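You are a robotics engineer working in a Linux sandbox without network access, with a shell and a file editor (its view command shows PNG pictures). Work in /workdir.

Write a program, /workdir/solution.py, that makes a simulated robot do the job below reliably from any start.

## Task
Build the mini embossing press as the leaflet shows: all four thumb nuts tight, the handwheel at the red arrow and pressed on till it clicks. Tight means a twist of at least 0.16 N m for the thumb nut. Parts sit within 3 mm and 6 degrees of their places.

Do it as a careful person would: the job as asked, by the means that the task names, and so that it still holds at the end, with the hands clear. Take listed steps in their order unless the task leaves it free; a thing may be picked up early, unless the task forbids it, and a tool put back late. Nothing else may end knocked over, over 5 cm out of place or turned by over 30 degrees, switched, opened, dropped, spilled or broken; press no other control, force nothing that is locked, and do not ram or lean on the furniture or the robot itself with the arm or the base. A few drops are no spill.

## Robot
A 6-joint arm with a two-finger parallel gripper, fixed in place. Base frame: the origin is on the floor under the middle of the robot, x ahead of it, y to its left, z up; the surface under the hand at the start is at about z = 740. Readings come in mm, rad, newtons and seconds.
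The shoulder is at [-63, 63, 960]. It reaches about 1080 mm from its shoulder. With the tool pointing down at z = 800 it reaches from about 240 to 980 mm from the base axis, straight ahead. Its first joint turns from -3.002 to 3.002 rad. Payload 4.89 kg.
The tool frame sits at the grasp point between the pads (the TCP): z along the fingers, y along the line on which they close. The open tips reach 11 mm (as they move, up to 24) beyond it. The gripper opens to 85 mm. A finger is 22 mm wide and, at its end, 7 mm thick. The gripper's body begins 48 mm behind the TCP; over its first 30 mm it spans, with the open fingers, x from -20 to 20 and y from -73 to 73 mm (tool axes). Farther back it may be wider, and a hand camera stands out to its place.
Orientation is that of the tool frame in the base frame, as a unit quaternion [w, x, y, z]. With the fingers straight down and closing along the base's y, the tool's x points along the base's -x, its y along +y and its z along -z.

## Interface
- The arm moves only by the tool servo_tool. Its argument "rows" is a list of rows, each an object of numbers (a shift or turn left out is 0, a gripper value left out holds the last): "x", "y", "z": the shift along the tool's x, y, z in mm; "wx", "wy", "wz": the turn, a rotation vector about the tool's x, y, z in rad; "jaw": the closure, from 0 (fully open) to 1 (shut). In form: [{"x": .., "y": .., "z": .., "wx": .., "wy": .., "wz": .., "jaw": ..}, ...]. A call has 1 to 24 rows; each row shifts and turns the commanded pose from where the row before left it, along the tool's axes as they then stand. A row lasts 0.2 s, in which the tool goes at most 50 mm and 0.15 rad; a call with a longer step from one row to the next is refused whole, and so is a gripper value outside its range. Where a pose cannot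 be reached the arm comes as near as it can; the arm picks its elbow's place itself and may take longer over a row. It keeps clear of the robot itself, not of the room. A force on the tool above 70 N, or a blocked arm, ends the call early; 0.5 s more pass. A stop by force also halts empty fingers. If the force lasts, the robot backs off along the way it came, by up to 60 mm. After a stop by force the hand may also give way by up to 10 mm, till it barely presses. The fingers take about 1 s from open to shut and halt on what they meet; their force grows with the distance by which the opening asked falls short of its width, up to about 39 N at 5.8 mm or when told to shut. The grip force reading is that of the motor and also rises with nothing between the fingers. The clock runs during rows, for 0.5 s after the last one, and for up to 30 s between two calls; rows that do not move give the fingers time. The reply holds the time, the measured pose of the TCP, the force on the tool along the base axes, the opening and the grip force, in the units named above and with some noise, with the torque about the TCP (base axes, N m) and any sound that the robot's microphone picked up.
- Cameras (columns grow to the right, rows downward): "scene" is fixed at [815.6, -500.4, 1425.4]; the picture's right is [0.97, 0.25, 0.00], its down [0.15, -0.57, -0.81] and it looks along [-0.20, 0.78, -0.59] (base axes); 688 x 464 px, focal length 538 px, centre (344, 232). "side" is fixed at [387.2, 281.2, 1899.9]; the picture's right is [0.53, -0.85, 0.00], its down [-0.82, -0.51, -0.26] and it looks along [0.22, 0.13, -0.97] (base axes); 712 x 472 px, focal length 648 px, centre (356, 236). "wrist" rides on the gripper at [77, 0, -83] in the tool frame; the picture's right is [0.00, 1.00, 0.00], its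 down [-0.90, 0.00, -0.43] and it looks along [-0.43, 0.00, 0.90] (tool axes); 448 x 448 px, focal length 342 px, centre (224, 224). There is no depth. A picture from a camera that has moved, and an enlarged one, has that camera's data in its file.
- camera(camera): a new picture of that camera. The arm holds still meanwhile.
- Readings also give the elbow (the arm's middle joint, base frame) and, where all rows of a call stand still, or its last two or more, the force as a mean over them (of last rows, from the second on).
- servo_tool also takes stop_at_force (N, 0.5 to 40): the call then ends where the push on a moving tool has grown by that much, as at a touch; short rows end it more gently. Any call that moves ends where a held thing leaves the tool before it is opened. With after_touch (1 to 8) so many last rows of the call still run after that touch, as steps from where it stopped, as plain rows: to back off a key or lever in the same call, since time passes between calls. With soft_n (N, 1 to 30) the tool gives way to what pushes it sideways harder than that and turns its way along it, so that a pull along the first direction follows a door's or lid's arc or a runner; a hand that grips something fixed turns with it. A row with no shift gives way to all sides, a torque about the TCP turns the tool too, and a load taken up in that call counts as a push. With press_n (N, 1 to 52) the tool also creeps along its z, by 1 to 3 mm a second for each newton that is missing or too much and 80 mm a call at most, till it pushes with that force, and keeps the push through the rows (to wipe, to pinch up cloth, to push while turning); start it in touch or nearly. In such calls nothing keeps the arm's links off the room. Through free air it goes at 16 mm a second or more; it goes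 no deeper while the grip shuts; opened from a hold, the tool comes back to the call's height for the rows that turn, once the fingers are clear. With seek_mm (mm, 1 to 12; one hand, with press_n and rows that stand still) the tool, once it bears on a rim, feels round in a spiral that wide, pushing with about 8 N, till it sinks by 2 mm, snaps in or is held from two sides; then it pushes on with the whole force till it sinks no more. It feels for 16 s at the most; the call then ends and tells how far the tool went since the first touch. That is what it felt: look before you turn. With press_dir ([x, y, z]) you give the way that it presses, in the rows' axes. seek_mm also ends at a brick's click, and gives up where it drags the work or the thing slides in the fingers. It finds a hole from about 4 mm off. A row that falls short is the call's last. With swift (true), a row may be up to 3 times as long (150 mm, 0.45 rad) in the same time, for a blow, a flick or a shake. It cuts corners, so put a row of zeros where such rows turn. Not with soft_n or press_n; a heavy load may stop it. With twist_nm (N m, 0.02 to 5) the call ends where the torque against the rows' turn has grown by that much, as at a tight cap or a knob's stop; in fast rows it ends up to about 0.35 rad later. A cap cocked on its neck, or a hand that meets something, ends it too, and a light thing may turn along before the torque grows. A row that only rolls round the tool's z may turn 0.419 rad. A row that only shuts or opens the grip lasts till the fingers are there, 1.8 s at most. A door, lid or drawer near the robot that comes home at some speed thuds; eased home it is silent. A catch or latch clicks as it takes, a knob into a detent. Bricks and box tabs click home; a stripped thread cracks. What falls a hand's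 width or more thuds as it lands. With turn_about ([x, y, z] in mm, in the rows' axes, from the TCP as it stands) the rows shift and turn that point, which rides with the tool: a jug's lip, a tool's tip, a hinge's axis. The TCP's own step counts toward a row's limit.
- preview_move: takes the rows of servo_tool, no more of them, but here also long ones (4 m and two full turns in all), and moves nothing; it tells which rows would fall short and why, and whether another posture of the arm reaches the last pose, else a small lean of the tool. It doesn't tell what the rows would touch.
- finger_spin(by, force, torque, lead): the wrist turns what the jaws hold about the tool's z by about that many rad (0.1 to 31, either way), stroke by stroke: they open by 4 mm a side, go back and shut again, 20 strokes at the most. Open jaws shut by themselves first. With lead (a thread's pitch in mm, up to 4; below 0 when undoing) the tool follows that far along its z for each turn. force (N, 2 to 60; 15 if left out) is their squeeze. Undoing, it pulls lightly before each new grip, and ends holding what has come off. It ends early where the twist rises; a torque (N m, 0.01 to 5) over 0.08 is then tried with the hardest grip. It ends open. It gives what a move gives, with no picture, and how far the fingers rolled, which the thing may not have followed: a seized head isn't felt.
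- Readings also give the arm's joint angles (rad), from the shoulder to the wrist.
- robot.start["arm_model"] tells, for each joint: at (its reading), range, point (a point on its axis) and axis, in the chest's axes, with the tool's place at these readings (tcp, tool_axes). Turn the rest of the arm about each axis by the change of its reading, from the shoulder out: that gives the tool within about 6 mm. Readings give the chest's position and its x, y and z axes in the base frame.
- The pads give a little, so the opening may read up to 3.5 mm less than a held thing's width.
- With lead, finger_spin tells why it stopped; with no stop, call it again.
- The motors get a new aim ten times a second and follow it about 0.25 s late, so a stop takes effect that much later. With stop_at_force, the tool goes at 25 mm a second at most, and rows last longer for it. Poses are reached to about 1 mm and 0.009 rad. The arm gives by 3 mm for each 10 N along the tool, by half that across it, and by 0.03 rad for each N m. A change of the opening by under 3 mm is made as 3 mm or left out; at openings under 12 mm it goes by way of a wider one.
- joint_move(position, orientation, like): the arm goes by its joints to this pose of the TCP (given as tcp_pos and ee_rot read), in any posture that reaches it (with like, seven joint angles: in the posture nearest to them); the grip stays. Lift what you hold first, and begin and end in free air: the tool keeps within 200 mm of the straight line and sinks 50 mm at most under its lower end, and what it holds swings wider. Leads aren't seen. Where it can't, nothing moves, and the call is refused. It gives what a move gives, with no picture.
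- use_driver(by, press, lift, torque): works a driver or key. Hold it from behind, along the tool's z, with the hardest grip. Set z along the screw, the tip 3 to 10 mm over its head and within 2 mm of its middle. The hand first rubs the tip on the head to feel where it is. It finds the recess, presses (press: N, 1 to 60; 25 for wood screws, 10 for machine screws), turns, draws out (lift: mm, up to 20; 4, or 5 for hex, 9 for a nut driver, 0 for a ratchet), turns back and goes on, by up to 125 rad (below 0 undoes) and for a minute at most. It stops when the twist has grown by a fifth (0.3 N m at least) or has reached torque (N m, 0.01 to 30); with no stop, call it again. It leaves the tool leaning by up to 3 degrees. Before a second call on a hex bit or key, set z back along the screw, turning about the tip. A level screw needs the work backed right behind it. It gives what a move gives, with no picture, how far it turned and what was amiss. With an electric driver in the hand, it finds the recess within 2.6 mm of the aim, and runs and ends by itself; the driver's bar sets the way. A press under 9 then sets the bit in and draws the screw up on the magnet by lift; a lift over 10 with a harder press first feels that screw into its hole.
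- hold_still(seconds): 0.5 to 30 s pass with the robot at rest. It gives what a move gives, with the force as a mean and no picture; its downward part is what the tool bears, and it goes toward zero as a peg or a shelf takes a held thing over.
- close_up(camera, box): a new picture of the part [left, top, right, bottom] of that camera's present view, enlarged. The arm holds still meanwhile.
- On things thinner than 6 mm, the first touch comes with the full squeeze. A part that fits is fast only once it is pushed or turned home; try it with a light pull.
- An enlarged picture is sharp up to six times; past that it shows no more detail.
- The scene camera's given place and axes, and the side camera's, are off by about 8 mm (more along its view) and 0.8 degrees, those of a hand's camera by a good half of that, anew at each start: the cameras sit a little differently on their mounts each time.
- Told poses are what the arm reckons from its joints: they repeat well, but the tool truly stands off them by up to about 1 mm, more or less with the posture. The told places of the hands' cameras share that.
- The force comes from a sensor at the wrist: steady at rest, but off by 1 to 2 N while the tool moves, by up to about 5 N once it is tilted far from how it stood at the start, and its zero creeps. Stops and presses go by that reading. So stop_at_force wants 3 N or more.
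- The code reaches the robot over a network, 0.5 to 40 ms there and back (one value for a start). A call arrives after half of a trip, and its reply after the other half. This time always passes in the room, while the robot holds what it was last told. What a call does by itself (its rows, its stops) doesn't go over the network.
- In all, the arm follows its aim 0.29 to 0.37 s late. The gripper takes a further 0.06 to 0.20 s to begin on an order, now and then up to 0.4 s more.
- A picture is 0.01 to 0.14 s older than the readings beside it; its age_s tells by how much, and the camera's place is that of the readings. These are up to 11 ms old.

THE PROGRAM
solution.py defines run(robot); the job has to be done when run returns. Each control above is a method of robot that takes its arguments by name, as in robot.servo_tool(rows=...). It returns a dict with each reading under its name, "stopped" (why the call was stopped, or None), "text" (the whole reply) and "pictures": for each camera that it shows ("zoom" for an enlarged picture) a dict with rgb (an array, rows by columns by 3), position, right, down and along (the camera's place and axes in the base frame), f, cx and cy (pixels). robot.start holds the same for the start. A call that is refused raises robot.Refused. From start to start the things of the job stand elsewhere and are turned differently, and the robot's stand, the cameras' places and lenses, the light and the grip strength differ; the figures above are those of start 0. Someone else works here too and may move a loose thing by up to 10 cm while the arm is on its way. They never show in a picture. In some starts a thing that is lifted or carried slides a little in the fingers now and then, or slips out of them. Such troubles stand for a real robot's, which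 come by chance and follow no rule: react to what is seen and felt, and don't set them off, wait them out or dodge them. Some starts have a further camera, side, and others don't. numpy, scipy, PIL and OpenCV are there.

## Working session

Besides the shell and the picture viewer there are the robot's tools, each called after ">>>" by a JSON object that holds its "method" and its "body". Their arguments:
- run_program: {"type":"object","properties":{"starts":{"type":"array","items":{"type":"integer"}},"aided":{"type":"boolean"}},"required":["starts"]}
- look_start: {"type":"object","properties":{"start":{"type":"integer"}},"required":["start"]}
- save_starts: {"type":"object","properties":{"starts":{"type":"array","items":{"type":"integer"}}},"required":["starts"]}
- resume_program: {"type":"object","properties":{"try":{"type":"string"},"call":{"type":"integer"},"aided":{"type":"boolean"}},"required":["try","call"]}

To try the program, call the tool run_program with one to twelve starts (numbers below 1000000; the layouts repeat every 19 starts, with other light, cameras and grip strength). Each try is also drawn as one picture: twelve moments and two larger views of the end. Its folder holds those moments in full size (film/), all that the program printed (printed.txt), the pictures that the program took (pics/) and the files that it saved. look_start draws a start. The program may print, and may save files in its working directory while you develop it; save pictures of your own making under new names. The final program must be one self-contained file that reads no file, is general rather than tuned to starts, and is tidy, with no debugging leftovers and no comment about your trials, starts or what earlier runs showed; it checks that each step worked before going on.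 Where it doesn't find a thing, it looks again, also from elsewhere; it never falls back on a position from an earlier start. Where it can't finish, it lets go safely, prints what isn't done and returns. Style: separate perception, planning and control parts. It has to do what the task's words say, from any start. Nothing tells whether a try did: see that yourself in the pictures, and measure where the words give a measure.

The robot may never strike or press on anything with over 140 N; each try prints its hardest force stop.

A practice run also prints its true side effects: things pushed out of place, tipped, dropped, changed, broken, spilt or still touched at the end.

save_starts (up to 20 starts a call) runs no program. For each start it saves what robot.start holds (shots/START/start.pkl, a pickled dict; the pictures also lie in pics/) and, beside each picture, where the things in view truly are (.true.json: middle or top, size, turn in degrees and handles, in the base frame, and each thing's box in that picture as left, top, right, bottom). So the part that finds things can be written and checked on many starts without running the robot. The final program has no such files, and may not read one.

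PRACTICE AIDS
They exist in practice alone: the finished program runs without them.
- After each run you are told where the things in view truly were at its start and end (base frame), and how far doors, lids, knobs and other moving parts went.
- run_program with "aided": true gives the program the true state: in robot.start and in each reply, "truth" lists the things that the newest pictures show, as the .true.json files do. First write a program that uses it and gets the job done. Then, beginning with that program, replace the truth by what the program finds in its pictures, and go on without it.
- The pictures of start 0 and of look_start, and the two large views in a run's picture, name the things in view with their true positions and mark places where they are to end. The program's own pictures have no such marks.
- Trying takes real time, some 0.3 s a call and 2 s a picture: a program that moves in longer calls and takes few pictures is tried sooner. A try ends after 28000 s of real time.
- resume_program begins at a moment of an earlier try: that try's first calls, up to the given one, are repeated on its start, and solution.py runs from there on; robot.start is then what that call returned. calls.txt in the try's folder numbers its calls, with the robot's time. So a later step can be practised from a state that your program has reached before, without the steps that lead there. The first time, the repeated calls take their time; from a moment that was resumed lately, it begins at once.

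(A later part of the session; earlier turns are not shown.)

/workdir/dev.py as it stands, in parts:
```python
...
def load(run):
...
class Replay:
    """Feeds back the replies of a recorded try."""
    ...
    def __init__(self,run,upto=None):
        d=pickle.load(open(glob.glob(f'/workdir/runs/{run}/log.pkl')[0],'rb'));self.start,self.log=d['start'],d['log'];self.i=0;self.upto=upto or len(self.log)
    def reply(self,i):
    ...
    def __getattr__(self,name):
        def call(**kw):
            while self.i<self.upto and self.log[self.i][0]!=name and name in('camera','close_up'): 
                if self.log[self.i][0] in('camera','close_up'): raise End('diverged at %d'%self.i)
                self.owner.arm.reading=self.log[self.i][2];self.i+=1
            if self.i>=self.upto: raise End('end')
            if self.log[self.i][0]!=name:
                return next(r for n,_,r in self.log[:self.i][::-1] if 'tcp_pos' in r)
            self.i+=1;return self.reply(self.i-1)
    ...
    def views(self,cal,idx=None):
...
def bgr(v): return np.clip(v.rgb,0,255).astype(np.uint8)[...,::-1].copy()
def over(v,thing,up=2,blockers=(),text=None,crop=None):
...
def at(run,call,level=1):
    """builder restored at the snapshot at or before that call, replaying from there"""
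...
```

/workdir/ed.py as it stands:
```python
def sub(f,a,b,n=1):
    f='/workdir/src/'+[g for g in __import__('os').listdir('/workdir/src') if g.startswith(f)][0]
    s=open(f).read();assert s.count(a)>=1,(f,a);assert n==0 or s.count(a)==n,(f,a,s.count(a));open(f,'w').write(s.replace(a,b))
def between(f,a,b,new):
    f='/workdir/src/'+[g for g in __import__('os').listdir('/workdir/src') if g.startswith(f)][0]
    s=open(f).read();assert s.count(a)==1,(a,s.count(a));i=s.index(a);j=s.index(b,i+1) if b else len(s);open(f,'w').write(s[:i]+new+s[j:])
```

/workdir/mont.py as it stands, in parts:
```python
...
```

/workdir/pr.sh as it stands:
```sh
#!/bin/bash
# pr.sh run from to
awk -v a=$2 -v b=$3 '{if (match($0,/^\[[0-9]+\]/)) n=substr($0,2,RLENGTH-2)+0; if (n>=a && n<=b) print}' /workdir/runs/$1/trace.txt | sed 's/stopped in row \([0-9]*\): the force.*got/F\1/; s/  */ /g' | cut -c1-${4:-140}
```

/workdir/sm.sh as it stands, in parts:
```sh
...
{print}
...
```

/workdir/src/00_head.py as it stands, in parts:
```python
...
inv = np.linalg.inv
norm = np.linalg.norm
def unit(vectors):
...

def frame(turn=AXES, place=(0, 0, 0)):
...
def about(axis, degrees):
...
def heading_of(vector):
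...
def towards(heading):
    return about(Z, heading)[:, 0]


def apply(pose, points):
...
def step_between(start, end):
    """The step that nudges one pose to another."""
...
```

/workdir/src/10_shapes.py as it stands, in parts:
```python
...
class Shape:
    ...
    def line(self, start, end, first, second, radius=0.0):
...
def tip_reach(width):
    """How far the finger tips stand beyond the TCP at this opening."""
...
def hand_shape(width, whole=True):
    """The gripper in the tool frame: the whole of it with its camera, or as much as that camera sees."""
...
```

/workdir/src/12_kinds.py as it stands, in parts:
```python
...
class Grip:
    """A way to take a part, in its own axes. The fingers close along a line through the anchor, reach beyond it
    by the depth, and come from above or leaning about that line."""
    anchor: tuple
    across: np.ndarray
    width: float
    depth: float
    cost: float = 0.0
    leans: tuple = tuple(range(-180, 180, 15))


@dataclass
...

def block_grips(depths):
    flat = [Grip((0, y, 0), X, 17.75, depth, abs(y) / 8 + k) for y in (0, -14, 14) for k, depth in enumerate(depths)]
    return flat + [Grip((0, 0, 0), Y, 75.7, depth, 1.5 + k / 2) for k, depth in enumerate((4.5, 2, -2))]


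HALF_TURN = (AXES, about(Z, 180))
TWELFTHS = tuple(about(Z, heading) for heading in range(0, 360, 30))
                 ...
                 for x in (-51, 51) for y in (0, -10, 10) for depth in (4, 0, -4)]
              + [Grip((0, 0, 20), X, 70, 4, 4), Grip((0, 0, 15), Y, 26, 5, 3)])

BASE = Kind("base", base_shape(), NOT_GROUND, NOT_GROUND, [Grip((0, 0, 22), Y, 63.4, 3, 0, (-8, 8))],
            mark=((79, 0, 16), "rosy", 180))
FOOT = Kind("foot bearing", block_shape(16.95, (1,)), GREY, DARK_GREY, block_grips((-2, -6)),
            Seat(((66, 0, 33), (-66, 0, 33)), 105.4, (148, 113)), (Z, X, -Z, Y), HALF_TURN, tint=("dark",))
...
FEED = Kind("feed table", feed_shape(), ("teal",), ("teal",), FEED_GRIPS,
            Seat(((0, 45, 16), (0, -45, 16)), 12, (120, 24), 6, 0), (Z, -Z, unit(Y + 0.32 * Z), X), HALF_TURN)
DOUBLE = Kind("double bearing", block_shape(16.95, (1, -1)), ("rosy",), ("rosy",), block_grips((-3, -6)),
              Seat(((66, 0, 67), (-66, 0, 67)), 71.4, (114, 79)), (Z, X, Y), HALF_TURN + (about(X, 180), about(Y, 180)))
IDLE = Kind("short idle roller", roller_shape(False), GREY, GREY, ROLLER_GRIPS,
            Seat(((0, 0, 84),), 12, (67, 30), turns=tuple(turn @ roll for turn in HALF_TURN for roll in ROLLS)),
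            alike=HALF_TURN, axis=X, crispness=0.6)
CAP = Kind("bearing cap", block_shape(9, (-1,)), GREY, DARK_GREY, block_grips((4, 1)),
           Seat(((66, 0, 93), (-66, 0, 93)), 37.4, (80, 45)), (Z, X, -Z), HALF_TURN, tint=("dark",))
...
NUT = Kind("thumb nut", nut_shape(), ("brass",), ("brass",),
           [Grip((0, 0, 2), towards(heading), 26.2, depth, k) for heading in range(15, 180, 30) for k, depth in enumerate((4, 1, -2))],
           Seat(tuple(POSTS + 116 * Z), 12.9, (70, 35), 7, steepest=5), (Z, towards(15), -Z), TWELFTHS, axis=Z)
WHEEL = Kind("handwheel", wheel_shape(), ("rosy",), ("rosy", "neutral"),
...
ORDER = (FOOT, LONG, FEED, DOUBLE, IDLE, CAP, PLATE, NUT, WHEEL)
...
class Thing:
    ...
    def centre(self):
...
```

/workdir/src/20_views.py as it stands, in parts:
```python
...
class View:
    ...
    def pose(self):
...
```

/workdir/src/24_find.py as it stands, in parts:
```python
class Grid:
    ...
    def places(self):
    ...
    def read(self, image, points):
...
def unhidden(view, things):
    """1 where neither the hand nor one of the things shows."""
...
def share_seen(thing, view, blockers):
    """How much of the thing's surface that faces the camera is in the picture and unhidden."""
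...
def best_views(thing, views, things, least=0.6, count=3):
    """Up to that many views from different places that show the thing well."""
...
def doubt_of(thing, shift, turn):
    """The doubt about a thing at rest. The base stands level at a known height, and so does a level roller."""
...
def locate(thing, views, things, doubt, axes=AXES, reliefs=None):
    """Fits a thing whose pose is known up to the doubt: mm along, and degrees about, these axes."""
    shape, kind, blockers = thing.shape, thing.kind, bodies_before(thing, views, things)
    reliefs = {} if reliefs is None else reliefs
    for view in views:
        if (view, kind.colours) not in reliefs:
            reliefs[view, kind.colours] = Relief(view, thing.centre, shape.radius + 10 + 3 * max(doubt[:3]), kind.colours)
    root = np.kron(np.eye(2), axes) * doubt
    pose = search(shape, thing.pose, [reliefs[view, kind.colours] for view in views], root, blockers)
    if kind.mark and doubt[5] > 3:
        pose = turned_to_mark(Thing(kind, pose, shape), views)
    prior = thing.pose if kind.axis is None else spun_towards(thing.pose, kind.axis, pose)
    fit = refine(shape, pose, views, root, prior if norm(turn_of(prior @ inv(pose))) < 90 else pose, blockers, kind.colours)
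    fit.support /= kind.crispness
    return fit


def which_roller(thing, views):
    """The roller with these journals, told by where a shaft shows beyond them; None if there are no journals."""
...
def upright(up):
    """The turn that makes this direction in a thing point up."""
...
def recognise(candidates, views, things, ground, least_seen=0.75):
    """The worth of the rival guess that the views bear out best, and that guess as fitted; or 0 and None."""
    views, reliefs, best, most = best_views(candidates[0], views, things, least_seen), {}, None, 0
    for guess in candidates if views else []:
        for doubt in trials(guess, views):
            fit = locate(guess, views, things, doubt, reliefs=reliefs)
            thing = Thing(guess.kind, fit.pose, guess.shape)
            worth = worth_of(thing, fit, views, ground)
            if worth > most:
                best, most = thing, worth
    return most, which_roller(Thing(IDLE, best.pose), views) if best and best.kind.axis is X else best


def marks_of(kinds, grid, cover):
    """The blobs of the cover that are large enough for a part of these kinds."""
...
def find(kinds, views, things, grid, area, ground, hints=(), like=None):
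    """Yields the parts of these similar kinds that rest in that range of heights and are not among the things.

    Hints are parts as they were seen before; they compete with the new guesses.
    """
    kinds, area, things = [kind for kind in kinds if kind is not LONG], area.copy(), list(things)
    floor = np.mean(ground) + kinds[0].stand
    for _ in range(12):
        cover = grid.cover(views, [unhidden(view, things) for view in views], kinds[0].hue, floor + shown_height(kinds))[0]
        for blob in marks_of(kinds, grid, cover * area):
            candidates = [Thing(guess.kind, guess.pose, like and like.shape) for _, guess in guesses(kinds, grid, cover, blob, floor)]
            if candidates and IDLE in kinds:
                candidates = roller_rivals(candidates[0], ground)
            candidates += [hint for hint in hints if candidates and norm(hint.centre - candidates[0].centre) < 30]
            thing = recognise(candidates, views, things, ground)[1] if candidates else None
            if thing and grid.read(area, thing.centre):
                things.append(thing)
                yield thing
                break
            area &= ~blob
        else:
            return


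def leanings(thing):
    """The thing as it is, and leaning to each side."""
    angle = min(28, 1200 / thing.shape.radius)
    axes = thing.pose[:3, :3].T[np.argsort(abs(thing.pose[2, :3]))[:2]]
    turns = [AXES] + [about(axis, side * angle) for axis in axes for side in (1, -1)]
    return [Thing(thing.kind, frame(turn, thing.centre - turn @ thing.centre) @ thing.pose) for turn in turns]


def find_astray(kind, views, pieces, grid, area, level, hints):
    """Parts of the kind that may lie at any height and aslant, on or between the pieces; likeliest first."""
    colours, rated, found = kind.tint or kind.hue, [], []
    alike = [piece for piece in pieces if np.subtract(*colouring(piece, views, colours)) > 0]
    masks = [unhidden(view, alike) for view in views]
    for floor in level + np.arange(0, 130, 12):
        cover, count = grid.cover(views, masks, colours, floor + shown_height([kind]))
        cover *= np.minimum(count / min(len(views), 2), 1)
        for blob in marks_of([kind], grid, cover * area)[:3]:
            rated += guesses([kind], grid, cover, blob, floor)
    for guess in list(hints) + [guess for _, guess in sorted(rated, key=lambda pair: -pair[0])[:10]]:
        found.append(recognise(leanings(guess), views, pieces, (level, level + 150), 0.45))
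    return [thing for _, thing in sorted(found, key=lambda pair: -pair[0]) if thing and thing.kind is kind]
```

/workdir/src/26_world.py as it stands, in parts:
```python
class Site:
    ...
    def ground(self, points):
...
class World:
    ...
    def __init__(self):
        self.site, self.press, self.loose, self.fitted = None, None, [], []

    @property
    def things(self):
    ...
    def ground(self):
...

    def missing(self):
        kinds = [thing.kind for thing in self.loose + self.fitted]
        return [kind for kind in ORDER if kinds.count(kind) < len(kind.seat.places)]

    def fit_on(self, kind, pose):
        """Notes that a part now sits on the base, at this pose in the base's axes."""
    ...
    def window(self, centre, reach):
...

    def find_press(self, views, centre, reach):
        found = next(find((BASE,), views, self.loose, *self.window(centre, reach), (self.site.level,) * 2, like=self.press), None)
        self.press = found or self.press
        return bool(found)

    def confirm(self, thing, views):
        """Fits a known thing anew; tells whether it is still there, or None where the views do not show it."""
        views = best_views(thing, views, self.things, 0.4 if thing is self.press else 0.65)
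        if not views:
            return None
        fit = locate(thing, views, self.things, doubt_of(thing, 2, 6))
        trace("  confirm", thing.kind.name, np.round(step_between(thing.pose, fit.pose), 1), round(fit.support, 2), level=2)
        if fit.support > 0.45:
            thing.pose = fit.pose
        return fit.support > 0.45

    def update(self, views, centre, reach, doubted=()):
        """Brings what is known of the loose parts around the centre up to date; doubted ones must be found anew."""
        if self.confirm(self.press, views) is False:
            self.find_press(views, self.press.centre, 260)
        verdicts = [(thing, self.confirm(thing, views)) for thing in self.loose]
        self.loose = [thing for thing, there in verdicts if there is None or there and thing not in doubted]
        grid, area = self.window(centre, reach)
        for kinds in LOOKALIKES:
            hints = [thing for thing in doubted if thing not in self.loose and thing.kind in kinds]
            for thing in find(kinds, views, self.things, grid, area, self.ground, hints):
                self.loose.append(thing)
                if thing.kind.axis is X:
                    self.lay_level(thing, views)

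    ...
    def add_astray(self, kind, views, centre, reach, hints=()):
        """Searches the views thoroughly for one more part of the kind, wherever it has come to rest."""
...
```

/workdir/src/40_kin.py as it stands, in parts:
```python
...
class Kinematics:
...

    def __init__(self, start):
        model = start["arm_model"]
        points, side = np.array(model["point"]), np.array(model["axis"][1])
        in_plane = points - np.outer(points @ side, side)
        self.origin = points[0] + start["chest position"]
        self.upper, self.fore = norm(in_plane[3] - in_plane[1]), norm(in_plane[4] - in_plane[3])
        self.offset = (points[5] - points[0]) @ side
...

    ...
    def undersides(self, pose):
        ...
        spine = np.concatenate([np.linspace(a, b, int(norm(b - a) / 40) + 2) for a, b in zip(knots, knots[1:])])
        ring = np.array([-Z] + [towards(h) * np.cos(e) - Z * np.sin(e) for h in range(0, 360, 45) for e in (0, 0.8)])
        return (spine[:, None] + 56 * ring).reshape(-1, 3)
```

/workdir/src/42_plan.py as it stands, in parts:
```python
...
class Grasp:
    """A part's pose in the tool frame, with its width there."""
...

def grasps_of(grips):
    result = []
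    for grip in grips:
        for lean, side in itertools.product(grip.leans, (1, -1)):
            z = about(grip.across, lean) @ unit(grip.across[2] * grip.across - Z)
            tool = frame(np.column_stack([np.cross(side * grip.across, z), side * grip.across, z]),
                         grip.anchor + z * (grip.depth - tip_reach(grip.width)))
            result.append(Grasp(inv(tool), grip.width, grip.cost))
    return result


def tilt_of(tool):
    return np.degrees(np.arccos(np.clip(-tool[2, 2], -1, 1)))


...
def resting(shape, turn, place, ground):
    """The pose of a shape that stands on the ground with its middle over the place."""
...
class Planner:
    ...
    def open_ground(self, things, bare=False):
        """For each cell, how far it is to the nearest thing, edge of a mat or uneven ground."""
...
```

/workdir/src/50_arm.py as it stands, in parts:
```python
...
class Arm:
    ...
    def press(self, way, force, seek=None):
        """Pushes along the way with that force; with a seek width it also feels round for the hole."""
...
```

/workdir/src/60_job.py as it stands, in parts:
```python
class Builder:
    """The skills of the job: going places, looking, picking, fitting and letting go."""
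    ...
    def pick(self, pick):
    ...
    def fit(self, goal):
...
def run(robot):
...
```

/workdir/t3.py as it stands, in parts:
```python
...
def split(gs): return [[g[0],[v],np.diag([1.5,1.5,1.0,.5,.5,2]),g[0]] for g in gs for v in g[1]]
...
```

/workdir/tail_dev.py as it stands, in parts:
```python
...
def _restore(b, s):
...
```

View /workdir/v/a.png

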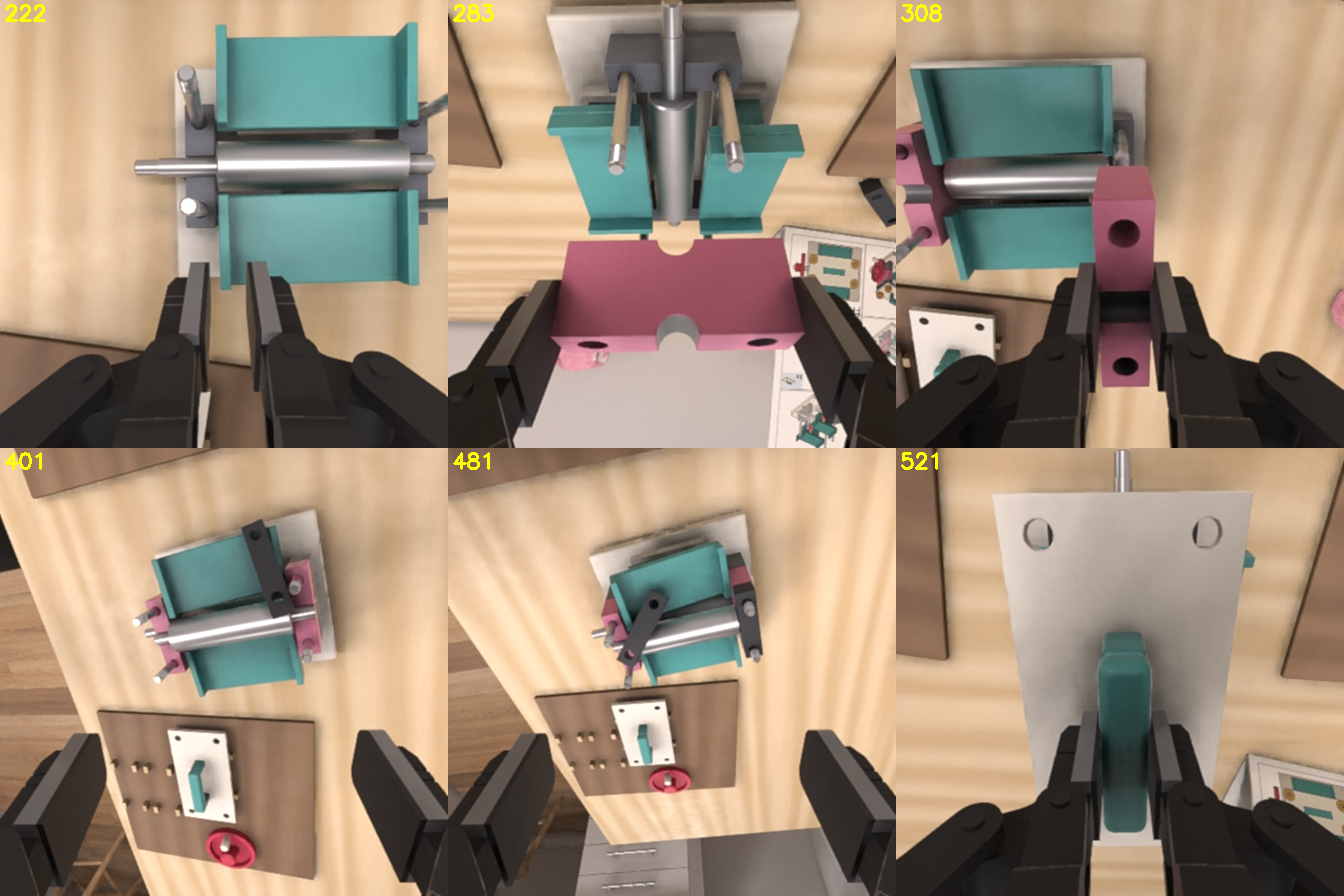

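```bash
cd /workdir && ./sm.sh 027 90 | awk '/== 027_start(101|104)/{p=1} /== 027_start(100|102|103|105|35|36)/{p=0} p' | grep -v "sought; missing \[\]"
```

```text
== 027_start101
[52] moving the base by [ 0. 0. 0. 0. 0. -70.]

[60] stop: row 20 SLIP [715.1 416.2 781.9] [-0.4 -1. 9. ] 0.0
Setback: the part slipped out of the fingers.
[68] moving the base by [0. 0. 0. 0. 0. 0.]
[71] recheck [ 0.5 -1.2 -0.1 -0. -0. 0.9] 0.2
Setback: the base is not where it was.
[83] moving the base by [0. 0. 0. 0. 0. 0.]
[86] recheck [ 0.5 -0.8 0.1 0. 0. 1.4] 0.19
Setback: the base is not where it was.
[98] moving the base by [0. 0. 0. 0. 0. 0.]
[101] recheck [ 0.2 -0.4 -0. -0. -0. 0.5] 0.2
Setback: the base is not where it was.
[118] DROP foot bearing [678. 360. 948.] to press 66
Setback: dropped for the test.
[154] astray foot bearing [(array([676., 401., 776.]), array([ 1., -0., -0.]), np.False_)]
[158] astray foot bearing [(array([676., 401., 776.]), array([1. , 0.01, 0.01]), np.False_)]
[158] foot bearing [676. 401. 776.] [1. 0.01 0.01] tilt 29 w 75.7 85 cost 21.8 put [564. 304. 756.]
Setback: the fingers met something on the way to the foot bearing.
[171] astray foot bearing [(array([676., 401., 776.]), array([ 1. , -0. , 0.01]), np.False_)]
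[171] foot bearing [676. 401. 776.] [ 1. -0. 0.01] tilt 29 w 75.7 85 cost 21.2 put [564. 304. 756.]
Setback: the fingers met something on the way to the foot bearing.
[193] base [-0.02 0.35 0.02 0.01 0.01 0.21] 0.23
[193] base [-0.6 1.54 -0.09 0.01 -0. 1.63] 0.25
[209] astray foot bearing [(array([676., 401., 776.]), array([ 1. , -0.01, 0.01]), np.False_)]
[209] foot bearing [676. 401. 776.] [ 1. -0.01 0.01] tilt 15 w 75.7 84 cost 15.0 put [592. 276. 748.]
[232] foot bearing [592. 276. 749.] [ 1. -0. 0.] tilt 0 w 75.7 85 cost 12.8 put [508. 500. 756.]
[243] stop: row 22 SLIP [513.2 490.7 795.4] [-0.7 -0.7 1.2] 40.1
Setback: the part slipped out of the fingers.
[254] foot bearing [531. 462. 756.] [1. 0. 0.] tilt 30 w 75.7 85 cost 21.9 put [508. 500. 764.]
[268] stop: stopped in row 11: the arm was blocked (hand on something outside); the commanded pose is now the measured one [523.4 
[302] moving the base by [-60. -36. 0. -0. -0. -20.]
[365] DROP feed table [671. 386. 938.] to press 23
Setback: dropped for the test.
[376] feed table [784. 303. 775.] [-0.08 0.01 -1. ] tilt 60 w 70 85 cost 24.3 put [537. 209. 752.]
[428] feed table [1052. 194. 770.] [0. 0. 1.] tilt 30 w 51.9 70 cost 13.5 put [ 900. -116. 739.]
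[438] stop: row 8 SLIP [967.6 -3.6 836.7] [-0.8 1.1 0.1] 9.1
Setback: the part slipped out of the fingers.
Setback: there is no way to take the feed table.
[456] astray feed table [(array([1044., 35., 761.]), array([0. , 0.95, 0.32]), np.False_)]
Setback: there is no way to take the feed table.
Setback: there is no way to take the feed table.
Setback: there is no way to take the feed table.
[470] astray feed table [(array([1044., 35., 761.]), array([0. , 0.95, 0.32]), np.False_)]
Setback: there is no way to take the feed table.
Setback: there is no way to take the feed table.
Stopped: the feed table could not be fitted. Not done: 1 x feed table, 2 x double bearing, 1 x short idle roller, 2 x bearing cap,
== 027_start104
[42] moving the base by [-84. -36. 0. 0. 0. -90.]
Setback: there is no free route.
[93] foot bearing [592. 389. 756.] [0. 0. 1.] tilt 0 w 17.75 36 cost 1.8 fit [66. 0. 33.]
[101] stop: row 5 SLIP [592.5 388.7 832. ] [-1.1 0.6 -0.6] 0.0
Setback: the part slipped out of the fingers.
[136] astray foot bearing [(array([592., 393., 748.]), array([ 1. , -0. , 0.01]), np.False_)]
[136] foot bearing [592. 393. 748.] [ 1. -0. 0.01] tilt 30 w 75.7 84 cost 21.5 put [592. 388. 755.]
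[171] heard: thud
[161] foot bearing [592. 388. 755.] [ 0. -0. 1.] tilt 0 w 17.75 36 cost 1.8 fit [66. 0. 33.]
[171] stop: row 4 SLIP [592.1 386.8 944.2] [-0.4 1.4 -1.6] 0.0
Setback: the part slipped out of the fingers.
[182] foot bearing [615. 361. 747.] [ 1. -0. -0.01] tilt 46 w 75.7 85 cost 20.4 put [592. 388. 755.]
[240] DROP foot bearing [593. 574. 902.] to press 95
Setback: dropped for the test.
[274] foot bearing [590. 575. 748.] [1. 0. 0.] tilt 45 w 75.7 85 cost 20.2 put [536. 444. 755.]
[361] DROP feed table [713. 544. 937.] to press 48
Setback: dropped for the test.
[398] astray feed table [(array([714., 518., 804.]), array([ 0.43, -0.39, 0.81]), np.False_)]
[402] astray feed table [(array([715., 517., 804.]), array([ 0.43, -0.4 , 0.81]), np.False_)]
[430] feed table [1033. 321. 775.] [-0.18 -0.07 0.98] tilt 35 w 51.9 70 cost 16.0 put [256. 780. 738.]
[514] heard: thud
[514] DROP double bearing [645. 522. 926.] to press 25
Setback: dropped for the test.
[550] astray double bearing [(array([661., 530., 820.]), array([ 0., -0., 1.]), np.False_)]
[554] astray double bearing [(array([662., 530., 821.]), array([0., 0., 1.]), np.False_)]
[590] DROP short idle roller [690. 502. 933.] to press 27
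Setback: dropped for the test.
[626] astray short idle roller [(array([726., 478., 808.]), array([ 0.23, -0.03, 0.97]), np.False_)]
[630] astray short idle roller []
Setback: the short idle roller is not where it was.
[666] astray short idle roller []
[672] astray short idle roller []
[672] sought; missing ['short idle roller']
Setback: no short idle roller is in sight.
[701] astray short idle roller [(array([726., 478., 810.]), array([ 0.21, -0.05, 0.98]), np.False_)]
[705] astray short idle roller []
Setback: the short idle roller is not where it was.
[741] astray short idle roller []
[747] astray short idle roller []
[747] sought; missing ['short idle roller']
Setback: no short idle roller is in sight.
[776] astray short idle roller []
[776] sought; missing ['short idle roller']
Setback: no short idle roller is in sight.
[805] astray short idle roller []
[805] sought; missing ['short idle roller']
Setback: no short idle roller is in sight.
[834] astray short idle roller [(array([761., 441., 753.]), array([ 0. , -0.27, 0.96]), np.False_)]
[838] astray short idle roller [(array([727., 475., 817.]), array([0.1 , 0.04, 0.99]), np.False_)]
Setback: the short idle roller is not where it was.
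[851] astray short idle roller []
Setback: the short idle roller is not where it was.
[887] astray short idle roller [(array([726., 478., 810.]), array([ 0.21, -0.04, 0.98]), np.False_)]
[891] astray short idle roller []
Setback: the short idle roller is not where it was.
[927] astray short idle roller [(array([726., 478., 808.]), array([0.24, 0.03, 0.97]), np.False_)]
[931] astray short idle roller []
Setback: the short idle roller is not where it was.
Stopped: the short idle roller could not be fitted. Not done: 1 x short idle roller, 2 x bearing cap, 1 x handle plate, 4 x thumb 
```

```bash
cd /workdir && ./pr.sh 027_start101 48 112; cat > t39.py <<'E'
from dev import *
ims=[];last=None
for a in sys.argv[1:]:
    if ':' in a: run,a=a.split(':');run=run if 'start' in run else run.replace('_','_start')
    i=int(a)
    if run!=last: b,r=at(run,max(i,60));last=run
    k=next(k for k in range(i-1,len(r.log)) if r.log[k][0] in('camera','close_up'))
    im=bgr(r.views(b.eyes.calibration,[k])[k]);im=cv2.resize(im,(448,448));cv2.putText(im,run[-3:]+':'+str(k+1),(4,20),0,0.7,(0,255,255),2);ims.append(im)
while len(ims)%3: ims.append(ims[0]*0)
cv2.imwrite('v/a.png',np.vstack([np.hstack(ims[i:i+3]) for i in range(0,len(ims),3)]))
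E
python t39.py 027_101:57 66 71 456 027_100:148 150 027_104:626 630 628
```

```text
[48] calibrated 12 [ 0.68 -3.08 2.91 -0.11 0.48 -0.23] [714.7 414.2 739.3] -52.4
[48] found 16 missing []
[52] moving the base by [ 0. 0. 0. 0. 0. -70.]
[55] recheck [-0.2 -0.1 0.3 -0. -0. 0. ] 0.78
[57] recheck [ 0.1 -0.2 -0. -0. -0. -0. ] 0.79
[58] width 63.1 of 63.4
[60] stop: stopped in row 20: the held thing left the tool; the commanded pose is now the measured one [715.1 416.2 781.9] [-0.4 -1. 9. ] 0.
Setback: the part slipped out of the fingers.
[63] sought; missing []
[68] moving the base by [0. 0. 0. 0. 0. 0.]
[71] recheck [ 0.5 -1.2 -0.1 -0. -0. 0.9] 0.2
Setback: the base is not where it was.
[79] sought; missing []
[83] moving the base by [0. 0. 0. 0. 0. 0.]
[86] recheck [ 0.5 -0.8 0.1 0. 0. 1.4] 0.19
Setback: the base is not where it was.
[94] sought; missing []
[98] moving the base by [0. 0. 0. 0. 0. 0.]
[101] recheck [ 0.2 -0.4 -0. -0. -0. 0.5] 0.2
Setback: the base is not where it was.
[102] SNAP
[107] foot bearing [568. 503. 764.] [0. 0. 1.] tilt 0 w 17.75 36 cost 1.8 fit [66. 0. 33.]
[110] recheck [-0.2 0.5 0.8 0.6 0.3 -0. ] 0.89
[112] recheck [ 0.2 -0.2 -0.3 -0.6 0.2 0. ] 0.9
```

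View /workdir/v/a.png

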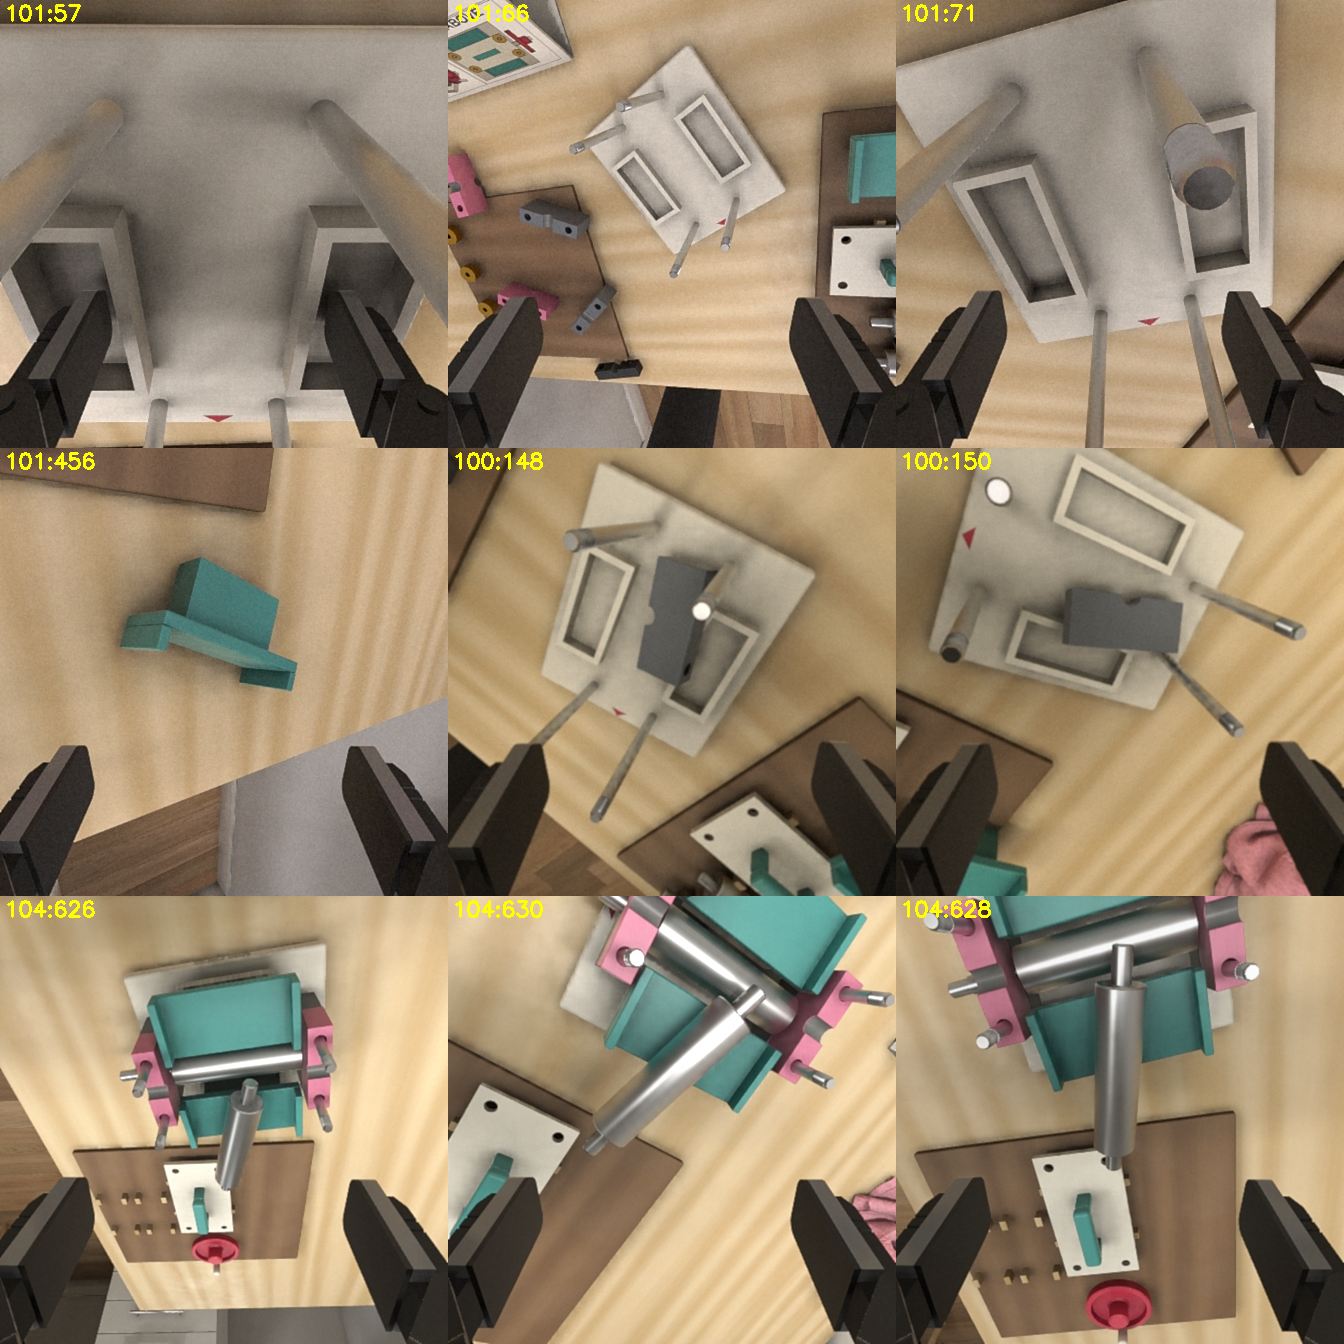

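```bash
cd /workdir && cat > t40.py <<'E'
from dev import *
import dev
b,r=at('027_start101',102,2);w=b.world
V=r.views(b.eyes.calibration,range(60,102));print(list(V))
print(w.press.pose[:3,3],heading_of(w.press.pose[:,0]))
for ks in ([61,62],[63,65,67],[64,66,67]):
    vs=[V[k] for k in V if ks[0]<=k<=ks[-1]]
    for d in ((2,6),(6,20),(10,60)):
        f=locate(w.press,vs,w.things,doubt_of(w.press,*d));print(ks,len(vs),d,doubt_of(w.press,*d)[5],step_between(w.press.pose,f.pose),round(f.support,2))
vs=[V[k] for k in V if 63<=k<=67]
cv2.imwrite('v/a.png',np.hstack([over(v,w.press,1.5) for v in vs]))
E
python t40.py
```

```text
[65, 67, 70, 74, 76, 78, 80, 82, 85, 89, 91, 93, 95, 97, 100]
[714.08 414.46 739.27] -122.85221615051532Traceback (most recent call last):
  File "/workdir/t40.py", line 9, in <module>
    f=locate(w.press,vs,w.things,doubt_of(w.press,*d));print(ks,len(vs),d,doubt_of(w.press,*d)[5],step_between(w.press.pose,f.pose),round(f.support,2))
  File "/workdir/src/24_find.py", line 143, in locate
    fit = refine(shape, pose, views, root, prior if norm(turn_of(prior @ inv(pose))) < 90 else pose, blockers, kind.colours)
  File "/workdir/src/22_fit.py", line 33, in refine
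    matrix, vector, hits, total = map(sum, zip(*(equations(shape, pose, v, reach, blockers, colours) for v in views)))
    ^^^^^^^^^^^^^^^^^^^^^^^^^^^
ValueError: not enough values to unpack (expected 4, got 0)
```

```bash
cd /workdir && cat > t40.py <<'E'
from dev import *
import dev
b,r=at('027_start101',102,2);w=b.world
V=r.views(b.eyes.calibration,range(60,102))
for ks in ([65,67],[74,78],[80,82]):
    vs=[V[k] for k in V if ks[0]<=k<=ks[-1]]
    for d in ((2,6),(6,20),(10,60)):
        f=locate(w.press,vs,w.things,doubt_of(w.press,*d));print(ks,len(vs),d,doubt_of(w.press,*d)[5],step_between(w.press.pose,f.pose),round(f.support,2))
vs=[V[k] for k in V if 63<=k<=67]
for i in range(58,65): print(i+1,r.log[i][0],len(r.log[i][1].get('rows',[])),r.log[i][2].get('tcp_pos'),r.log[i][2].get('ee_rot'),r.log[i][2].get('width'))
cv2.imwrite('v/a.png',np.hstack([over(v,w.press,1.5) for v in vs]))
E
python t40.py
```

```text
[65, 67] 2 (2, 6) 1.1666369065528448 [ 0.6  -0.97 -0.07 -0.01  0.01 -0.24] 0.21
[65, 67] 2 (6, 20) 3.8887896885094824 [ 1.96  0.42 -0.08  0.01  0.03 14.02] 0.79
[65, 67] 2 (10, 60) 11.666369065528448 [ 1.96  0.42 -0.08  0.01  0.03 14.02] 0.79
[74, 78] 3 (2, 6) 1.1666369065528448 [ 0.22 -1.29 -0.02 -0.01  0.01  0.71] 0.23
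[74, 78] 3 (6, 20) 3.8887896885094824 [ 1.94  0.59 -0.1   0.01  0.04 14.01] 0.78
[74, 78] 3 (10, 60) 11.666369065528448 [ 1.94  0.59 -0.1   0.01  0.04 14.01] 0.78
[80, 82] 2 (2, 6) 1.1666369065528448 [ 0.28  0.07 -0.11 -0.02 -0.01  1.02] 0.22
[80, 82] 2 (6, 20) 3.8887896885094824 [ 1.73  0.33 -0.07  0.01  0.07 14.  ] 0.79
[80, 82] 2 (10, 60) 11.666369065528448 [ 1.73  0.33 -0.07  0.01  0.07 14.  ] 0.79
59 servo_tool 4 [713.5, 415.6, 776.0] [0.061, 0.44, 0.895, -0.03] 63.1
60 servo_tool 20 [715.1, 416.2, 781.9] [0.034, 0.876, 0.477, -0.06] 0.0
61 servo_tool 1 [715.1, 416.1, 781.8] [0.034, 0.876, 0.477, -0.06] 76.1
62 servo_tool 3 [715.4, 416.3, 798.2] [0.034, 0.876, 0.477, -0.06] 76.1
63 servo_tool 4 [714.9, 416.1, 837.7] [0.034, 0.876, 0.477, -0.06] 76.1
64 servo_tool 1 [714.9, 416.0, 837.7] [0.034, 0.876, 0.477, -0.06] 84.7
65 servo_tool 7 [764.3, 375.4, 1025.3] [-0.125, 0.952, 0.277, -0.035] 84.7
```

```bash
cd /workdir && cat > t40.py <<'E'
from dev import *
import dev
b,r=at('027_start101',102,2);w=b.world
V=r.views(b.eyes.calibration,range(60,102))
for ks in ([65,67],[74,78],[80,82]):
    vs=[V[k] for k in V if ks[0]<=k<=ks[-1]]
    p=w.press
    grid,area=w.window(p.centre,260)
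    cover = grid.cover(vs, [unhidden(view, w.loose) for view in vs], BASE.hue, w.site.level+16)[0]
    print([ (int(m.sum()*4), grid.places[m].mean(0)) for m in marks_of((BASE,),grid,cover*area)])
    print(w.find_press(vs,p.centre,260),step_between(p.pose,w.press.pose));w.press=p
cv2.imwrite('v/a.png',np.hstack([cover*255,area*255]).astype(np.uint8))
E
python t40.py
```

```text
[(25340, array([718.45, 415.4 ], dtype=float32))]
  guess base [716. 415. 800.] [-0.  0.  1.] 0.79 1659 40126 1967 0
True [ 1.93  0.41 -0.13  0.    0.08 14.02]
[(25448, array([718.06, 415.55], dtype=float32))]
  guess base [716. 415. 800.] [-0. -0.  1.] 0.78 2414 61416 2987 0
True [ 1.92  0.59 -0.12  0.01  0.09 14.01]
[(25340, array([717.5 , 415.44], dtype=float32))]
  guess base [716. 415. 800.] [ 0. -0.  1.] 0.79 1672 39964 2203 0
True [ 1.71  0.33 -0.06  0.    0.13 14.  ]
```

```bash
cd /workdir && cat > t41.py <<'E'
"""planner chains from random rest poses: t41.py kind-substring n seed"""
from dev import *
import dev,collections
name,N=sys.argv[1],int(sys.argv[2]);rng=np.random.default_rng(int(sys.argv[3]) if len(sys.argv)>3 else 0)
kind=next(k for k in ORDER if name in k.name)
runs=['026_start20','026_start25','026_start27','026_start31','026_start33','026_start34','025_start32','027_start103']
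S=[];b=None
for run in runs:
    d=pickle.load(open(f'runs/{run}/log.pkl','rb'))
    n=sum(len(k.seat.places) for k in ORDER[:ORDER.index(kind)])
    S.append([s for c,s in sorted(d['snaps'].items()) if len(s['fitted'])==n][-1])
    if b is None: b=Builder(Replay(run))
    del d
ups=list(kind.ups)+eval(os.environ.get('UPS','[]'))
only=eval(os.environ.get('ONLY','None'))
for ui,up in enumerate(ups):
    if only is not None and ui not in only: continue
    res=[];t0=time.time()
    for i in range(N):
        _restore(b,S[i%len(S)]);w,p=b.world,b.planner
        old=next(t for t in w.loose if t.kind is kind);w.loose.remove(old)
        room=p.open_ground(w.things)
        while True:
            u=rng.uniform(0,0.9)**1.5;c=old.centre*(1-u)+w.press.centre*u+rng.normal(0,35,3)
            pose=resting(kind.shape,about(Z,rng.uniform(0,360))@upright(unit(np.array(up,float))),c,w.site.ground(c))
            if w.site.grid.read(room,apply(pose,kind.shape.skin)).min()>1: break
        th=Thing(kind,pose);w.loose.append(th);steps='';r0=norm(th.centre[:2]-[60,0])
        for s in range(6):
            plan=p.plan(th)
            if plan is None: steps+='!';break
            if plan.fitted: steps+='F';break
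            steps+='p' if plan.pick.thing is th else 'n'
            plan.pick.thing.pose=plan.goal
        res.append(steps+('' if steps[-1]=='F' else '@%d'%r0))
    print(kind.name,np.round(up,2),dict(collections.Counter(res)),'s/case',round((time.time()-t0)/N,1),flush=True)
E
python - <<'E'
from ed import *
sub('26','''        return fit.support > 0.45

    def update''','''        return bool(fit.support > 0.45)

    def update''')
sub('12','(Z, -Z, unit(Y + 0.32 * Z), X), HALF_TURN)','(Z, -Z, unit(Y + 0.32 * Z), unit(X + 0.46 * Z)), HALF_TURN)')
E
(timeout 560 python t41.py nut 8 & timeout 560 python t41.py feed 8; wait)
```

```text
Traceback (most recent call last):
  File "/workdir/t41.py", line 20, in <module>
    _restore(b,S[i%len(S)]);w,p=b.world,b.planner
    ^^^^^^^^
NameError: name '_restore' is not defined
Traceback (most recent call last):
  File "/workdir/t41.py", line 20, in <module>
    _restore(b,S[i%len(S)]);w,p=b.world,b.planner
    ^^^^^^^^
NameError: name '_restore' is not defined
```

```bash
cd /workdir && sed -i 's/    _restore(b/    dev._restore(b/' t41.py && (timeout 560 python t41.py nut 8 & timeout 560 python t41.py feed 8; wait)
```

```text
feed table [0. 0. 1.] {'F': 7, 'pF': 1} s/case 3.8
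thumb nut [0. 0. 1.] {'F': 8} s/case 4.7
thumb nut [0.97 0.26 0.  ] {'pF': 7, 'ppF': 1} s/case 11.4
feed table [-0. -0. -1.] {'p!@899': 1, 'pppF': 4, 'ppF': 3} s/case 12.9
feed table [0.   0.95 0.3 ] {'ppF': 1, 'pF': 4, 'F': 2, '!@1011': 1} s/case 2.9
feed table [0.91 0.   0.42] {'pF': 3, 'ppF': 3, '!@958': 1, 'n!@973': 1} s/case 10.3
```

```bash
cd /workdir && cp -r src old/src_027 && python - <<'E'
from ed import *
# ---- grips
sub('12','''    by the depth, and come from above or leaning about that line."""''','''    by the depth, and come from above or leaning about that line. With a slide, they hold it nearer a pad's corner."""''')
sub('12','''    leans: tuple = tuple(range(-180, 180, 15))
''','''    leans: tuple = tuple(range(-180, 180, 15))
    slide: float = 0.0
''')
between('12','def block_grips(depths):','HALF_TURN =','''def block_grips(height, depths):
    flat = [Grip((0, y, 0), X, 17.75, depth, abs(y) / 8 + k) for y in (0, -14, 14) for k, depth in enumerate(depths)]
    ends = [Grip((0, 0, 0), Y, 75.7, depth, 1.5 + k / 2) for k, depth in enumerate((4.5, 2, -2))]
    return flat + ends + [Grip((0, y, 0), Z, height, depth, 4) for y in (0, -20, 20) for depth in (3, -2)]


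''')
sub('12','block_grips((-2, -6))','block_grips(33.9, (-2, -6))')
sub('12','block_grips((-3, -6))','block_grips(33.9, (-3, -6))')
sub('12','block_grips((4, 1))','block_grips(18, (4, 1))')
sub('12','''              + [Grip((0, 0, 20), X, 70, 4, 4), Grip((0, 0, 15), Y, 26, 5, 3)])
''','''              + [Grip((x, y, 44.5), Z, 7, 3, 6) for x in (0, -25, 25) for y in (-21, 21)]
              + [Grip((0, 0, 20), X, 70, 4, 4), Grip((0, 0, 15), Y, 26, 5, 3)])
NUT_GRIPS = ([Grip((0, 0, 2), towards(heading), 26.2, depth, k)
              for heading in range(15, 180, 30) for k, depth in enumerate((4, 1, -2))]
             + [Grip((0, 0, 2), towards(heading), 26.2, -1, 2, (135 * side,), -5 * side)
                for heading in range(15, 180, 30) for side in (1, -1)])
''')
sub('12','''           [Grip((0, 0, 2), towards(heading), 26.2, depth, k) for heading in range(15, 180, 30) for k, depth in enumerate((4, 1, -2))],
           Seat''','''           NUT_GRIPS, Seat''')
between('42','def grasps_of(grips):','def tilt_of','''def grasps_of(grips):
    result = []
    for grip in grips:
        down = X if grip.across[2] > 0.9 else unit(grip.across[2] * grip.across - Z)
        for lean, side in itertools.product(grip.leans, (1, -1)):
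            z = about(grip.across, lean) @ down
            x = np.cross(grip.across, z)
            place = grip.anchor + z * (grip.depth - tip_reach(grip.width)) + x * grip.slide
            result.append(Grasp(inv(frame(np.column_stack([side * x, side * grip.across, z]), place)), grip.width, grip.cost))
    return result


''')
E
cat > t42.py <<'E'
from dev import *
import dev,cProfile,pstats
b,r=at('027_start102',548);w,p=b.world,b.planner
th=next(t for t in w.loose if t.kind is NUT and t.pose[2,2]<-.9)
for g in grasps_of(NUT_GRIPS[-2:]):
    tool=th.pose@inv(g.hold);print(round(tilt_of(tool)),apply(tool,hand_shape(26).skin)[:,2].min()-w.site.ground(th.centre))
pr=cProfile.Profile();pr.enable();plan=p.plan(th);pr.disable()
print(plan.fitted,plan.goal[2,:3],tilt_of(plan.pick.tool))
pstats.Stats(pr).sort_stats('cumtime').print_stats(18)
E
python t42.py 2>&1 | cut -c1-130 | grep -v "^$"
```

```text
45 2.049506701509472
45 2.049506701509472
45 2.061644329208548
45 2.061644329208548
False [-0.97 -0.26 -0.  ] 44.80911563850383
         792759 function calls (792512 primitive calls) in 2.155 seconds
   Ordered by: cumulative time
   List reduced from 212 to 18 due to restriction <18>
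   ncalls  tottime  percall  cumtime  percall filename:lineno(function)
        1    0.000    0.000    2.155    2.155 /workdir/src/42_plan.py:313(plan)
        1    0.000    0.000    1.940    1.940 /workdir/src/42_plan.py:190(picks)
3541/3445    0.002    0.000    1.851    0.001 {built-in method builtins.sorted}
      889    0.002    0.000    1.849    0.002 /workdir/src/42_plan.py:194(<genexpr>)
      888    0.010    0.000    1.847    0.002 /workdir/src/42_plan.py:177(pick)
      713    0.052    0.000    1.719    0.002 /workdir/src/42_plan.py:74(clearance)
  141/138    0.001    0.000    1.482    0.011 {built-in method builtins.max}
      484    0.002    0.000    1.481    0.003 /workdir/src/42_plan.py:187(<genexpr>)
     1577    0.237    0.000    0.778    0.000 /workdir/src/40_kin.py:55(undersides)
     1655    0.159    0.000    0.684    0.000 /workdir/src/42_plan.py:64(room_for)
     1655    0.034    0.000    0.322    0.000 /workdir/src/26_world.py:69(clearance)
    32721    0.281    0.000    0.287    0.000 /workdir/src/00_head.py:30(about)
     3311    0.091    0.000    0.286    0.000 /workdir/src/24_find.py:17(read)
    28386    0.018    0.000    0.259    0.000 /workdir/src/00_head.py:43(towards)
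     3381    0.122    0.000    0.189    0.000 /workdir/src/40_kin.py:19(joints)
     1656    0.001    0.000    0.150    0.000 /workdir/src/26_world.py:66(ground)
     1197    0.002    0.000    0.129    0.000 {built-in method builtins.all}
```

```bash
cd /workdir && python - <<'E'
from ed import *
sub('40','''        ring = np.array([-Z] + [towards(h) * np.cos(e) - Z * np.sin(e) for h in range(0, 360, 45) for e in (0, 0.8)])
        return (spine[:, None] + 56 * ring).reshape(-1, 3)''','''        return (spine[:, None] + 56 * self.LOWER_HALF).reshape(-1, 3)''')
sub('40','''    def __init__(self, start):
''','''    LOWER_HALF = np.array([-Z] + [towards(heading) * np.cos(dip) - Z * np.sin(dip)
                                  for heading in range(0, 360, 45) for dip in (0, 0.8)])

    def __init__(self, start):
''')
sub('00','''    return about(Z, heading)[:, 0]''','''    return np.array([np.cos(np.radians(heading)), np.sin(np.radians(heading)), 0.0])''')

# ---- press tracking
sub('24','''    if kind.mark and doubt[5] > 3:''','''    if kind.mark and shape is kind.shape and doubt[5] > 3:''')
sub('26','''        self.site, self.press, self.loose, self.fitted = None, None, [], []
''','''        self.site, self.press, self.loose, self.fitted = None, None, [], []
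        self.press_lost = False
''')
between('26','    def find_press(self','    def confirm(','''    def find_press(self, views, centre, reach):
        """Searches for the press. Fitted parts may hide its arrow; then it counts as turned by as little as can be."""
        ground = (self.site.level,) * 2
        found = next(find((BASE,), views, self.loose, *self.window(centre, reach), ground, like=self.press), None)
        if found and self.fitted and found.pose[:3, 0] @ self.press.pose[:3, 0] < 0:
            found.pose = found.pose @ frame(HALF_TURN[1])
        self.press = found or self.press
        return bool(found)

''')
sub('26','''        if self.confirm(self.press, views) is False:
            self.find_press(views, self.press.centre, 260)
''','''        there = self.confirm(self.press, views)
        if there is not None or self.press_lost:
            self.press_lost = not (there or self.find_press(views, self.press.centre, max(reach, 260)))
''')
sub('26','''    def missing(self):
        kinds = [thing.kind for thing in self.loose + self.fitted]
        return [kind for kind in ORDER if kinds.count(kind) < len(kind.seat.places)]
''','''    def missing(self):
        """The kinds of which a part is neither fitted nor in sight."""
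        kinds = [thing.kind for thing in self.loose + self.fitted]
        return [kind for kind in ORDER if kinds.count(kind) < len(kind.seat.places)]
''')
# ---- rollers astray
sub('24','''    return most, which_roller(Thing(IDLE, best.pose), views) if best and best.kind.axis is X else best
''','''    return most, best
''')
sub('24','''            thing = recognise(candidates, views, things, ground)[1] if candidates else None
''','''            thing = recognise(candidates, views, things, ground)[1] if candidates else None
            if thing and IDLE in kinds:
                thing = which_roller(Thing(IDLE, thing.pose), best_views(candidates[0], views, things, 0.75))
''')
sub('24','''    turns = [AXES] + [about(axis, side * angle) for axis in axes for side in (1, -1)]
''','''    turns = [AXES] + [about(axis, side * angle) for axis in axes for side in (1, -1)]
    if thing.kind.axis is X:
        turns = [about(unit(np.cross(Z, thing.pose[:3, 0])), slope) for slope in (2, -2, 9, -9, 18, -18)]
''')
sub('24','''    return [thing for _, thing in sorted(found, key=lambda pair: -pair[0]) if thing and thing.kind is kind]''','''    return [thing for _, thing in sorted(found, key=lambda pair: -pair[0]) if thing]''')
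E
cat > t43.py <<'E'
from dev import *
import dev
b,r=at('027_start104',626,1);w=b.world
for ks in ([621,623,625],[627,629],[696,698,700],[702,704]):
    vs=list(r.views(b.eyes.calibration,ks).values());n=len(w.loose)
    w.loose=[t for t in w.loose if t.kind is not IDLE]
    t=time.time();w.add_astray(IDLE,vs,w.press.centre,170);print(len(vs),time.time()-t)
# press displaced
rng=np.random.default_rng(0)
for run,calls in (('026_start20',(120,200,300,400,560)),('026_start34',(150,250,350,450,600))):
  for c in calls:
    b,r=at(run,c,0);w=b.world;true=w.press.pose.copy();k=r.i
    V=r.views(b.eyes.calibration,range(k-3,k+8))
    print(run,k,len(w.fitted),[ (i,round(share_seen(w.press,v,[]),2),round(norm(v.eye-w.press.centre))) for i,v in V.items()])
E
python t43.py
```

```text
  astray short idle roller [(array([758., 440., 777.]), array([0.07, 0.01, 1.  ]), np.False_)]
1 6.050698280334473
  astray short idle roller [(array([727., 475., 816.]), array([ 0.09, -0.01,  1.  ]), np.False_)]
2 6.834159851074219
  astray short idle roller [(array([747., 453., 779.]), array([-0.05,  0.03,  1.  ]), np.False_)]
1 5.541605234146118
  astray short idle roller [(array([727., 475., 816.]), array([ 0.09, -0.01,  1.  ]), np.False_)]
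2 7.060168981552124
026_start20 118 2 [(117, np.float64(0.67), 169), (121, np.float64(0.0), 321), (123, np.float64(0.0), 378)]
026_start20 194 4 [(196, np.float64(0.0), 598), (198, np.float64(0.0), 609), (201, np.float64(0.0), 603)]
026_start20 288 5 [(290, np.float64(0.01), 257), (292, np.float64(0.01), 283), (295, np.float64(0.01), 234)]
026_start20 395 6 [(396, np.float64(0.0), 595), (398, np.float64(0.0), 639), (401, np.float64(0.0), 528)]
026_start20 553 12 [(552, np.float64(0.82), 212), (555, np.float64(0.0), 378), (557, np.float64(0.0), 466), (560, np.float64(0.0), 443)]
026_start34 122 2 [(121, np.float64(0.72), 174), (125, np.float64(0.0), 394), (127, np.float64(0.0), 453)]
026_start34 248 6 [(247, np.float64(0.82), 201), (250, np.float64(0.19), 405), (252, np.float64(0.01), 338), (255, np.float64(0.0), 295)]
026_start34 341 8 [(342, np.float64(0.47), 310), (344, np.float64(0.5), 312), (346, np.float64(0.96), 438), (348, np.float64(0.98), 435)]
026_start34 426 10 [(425, np.float64(0.91), 227), (427, np.float64(0.01), 380), (429, np.float64(0.0), 288), (432, np.float64(0.0), 363)]
026_start34 581 13 [(580, np.float64(0.76), 253), (583, np.float64(0.0), 432), (585, np.float64(0.01), 497), (588, np.float64(0.0), 328)]
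```

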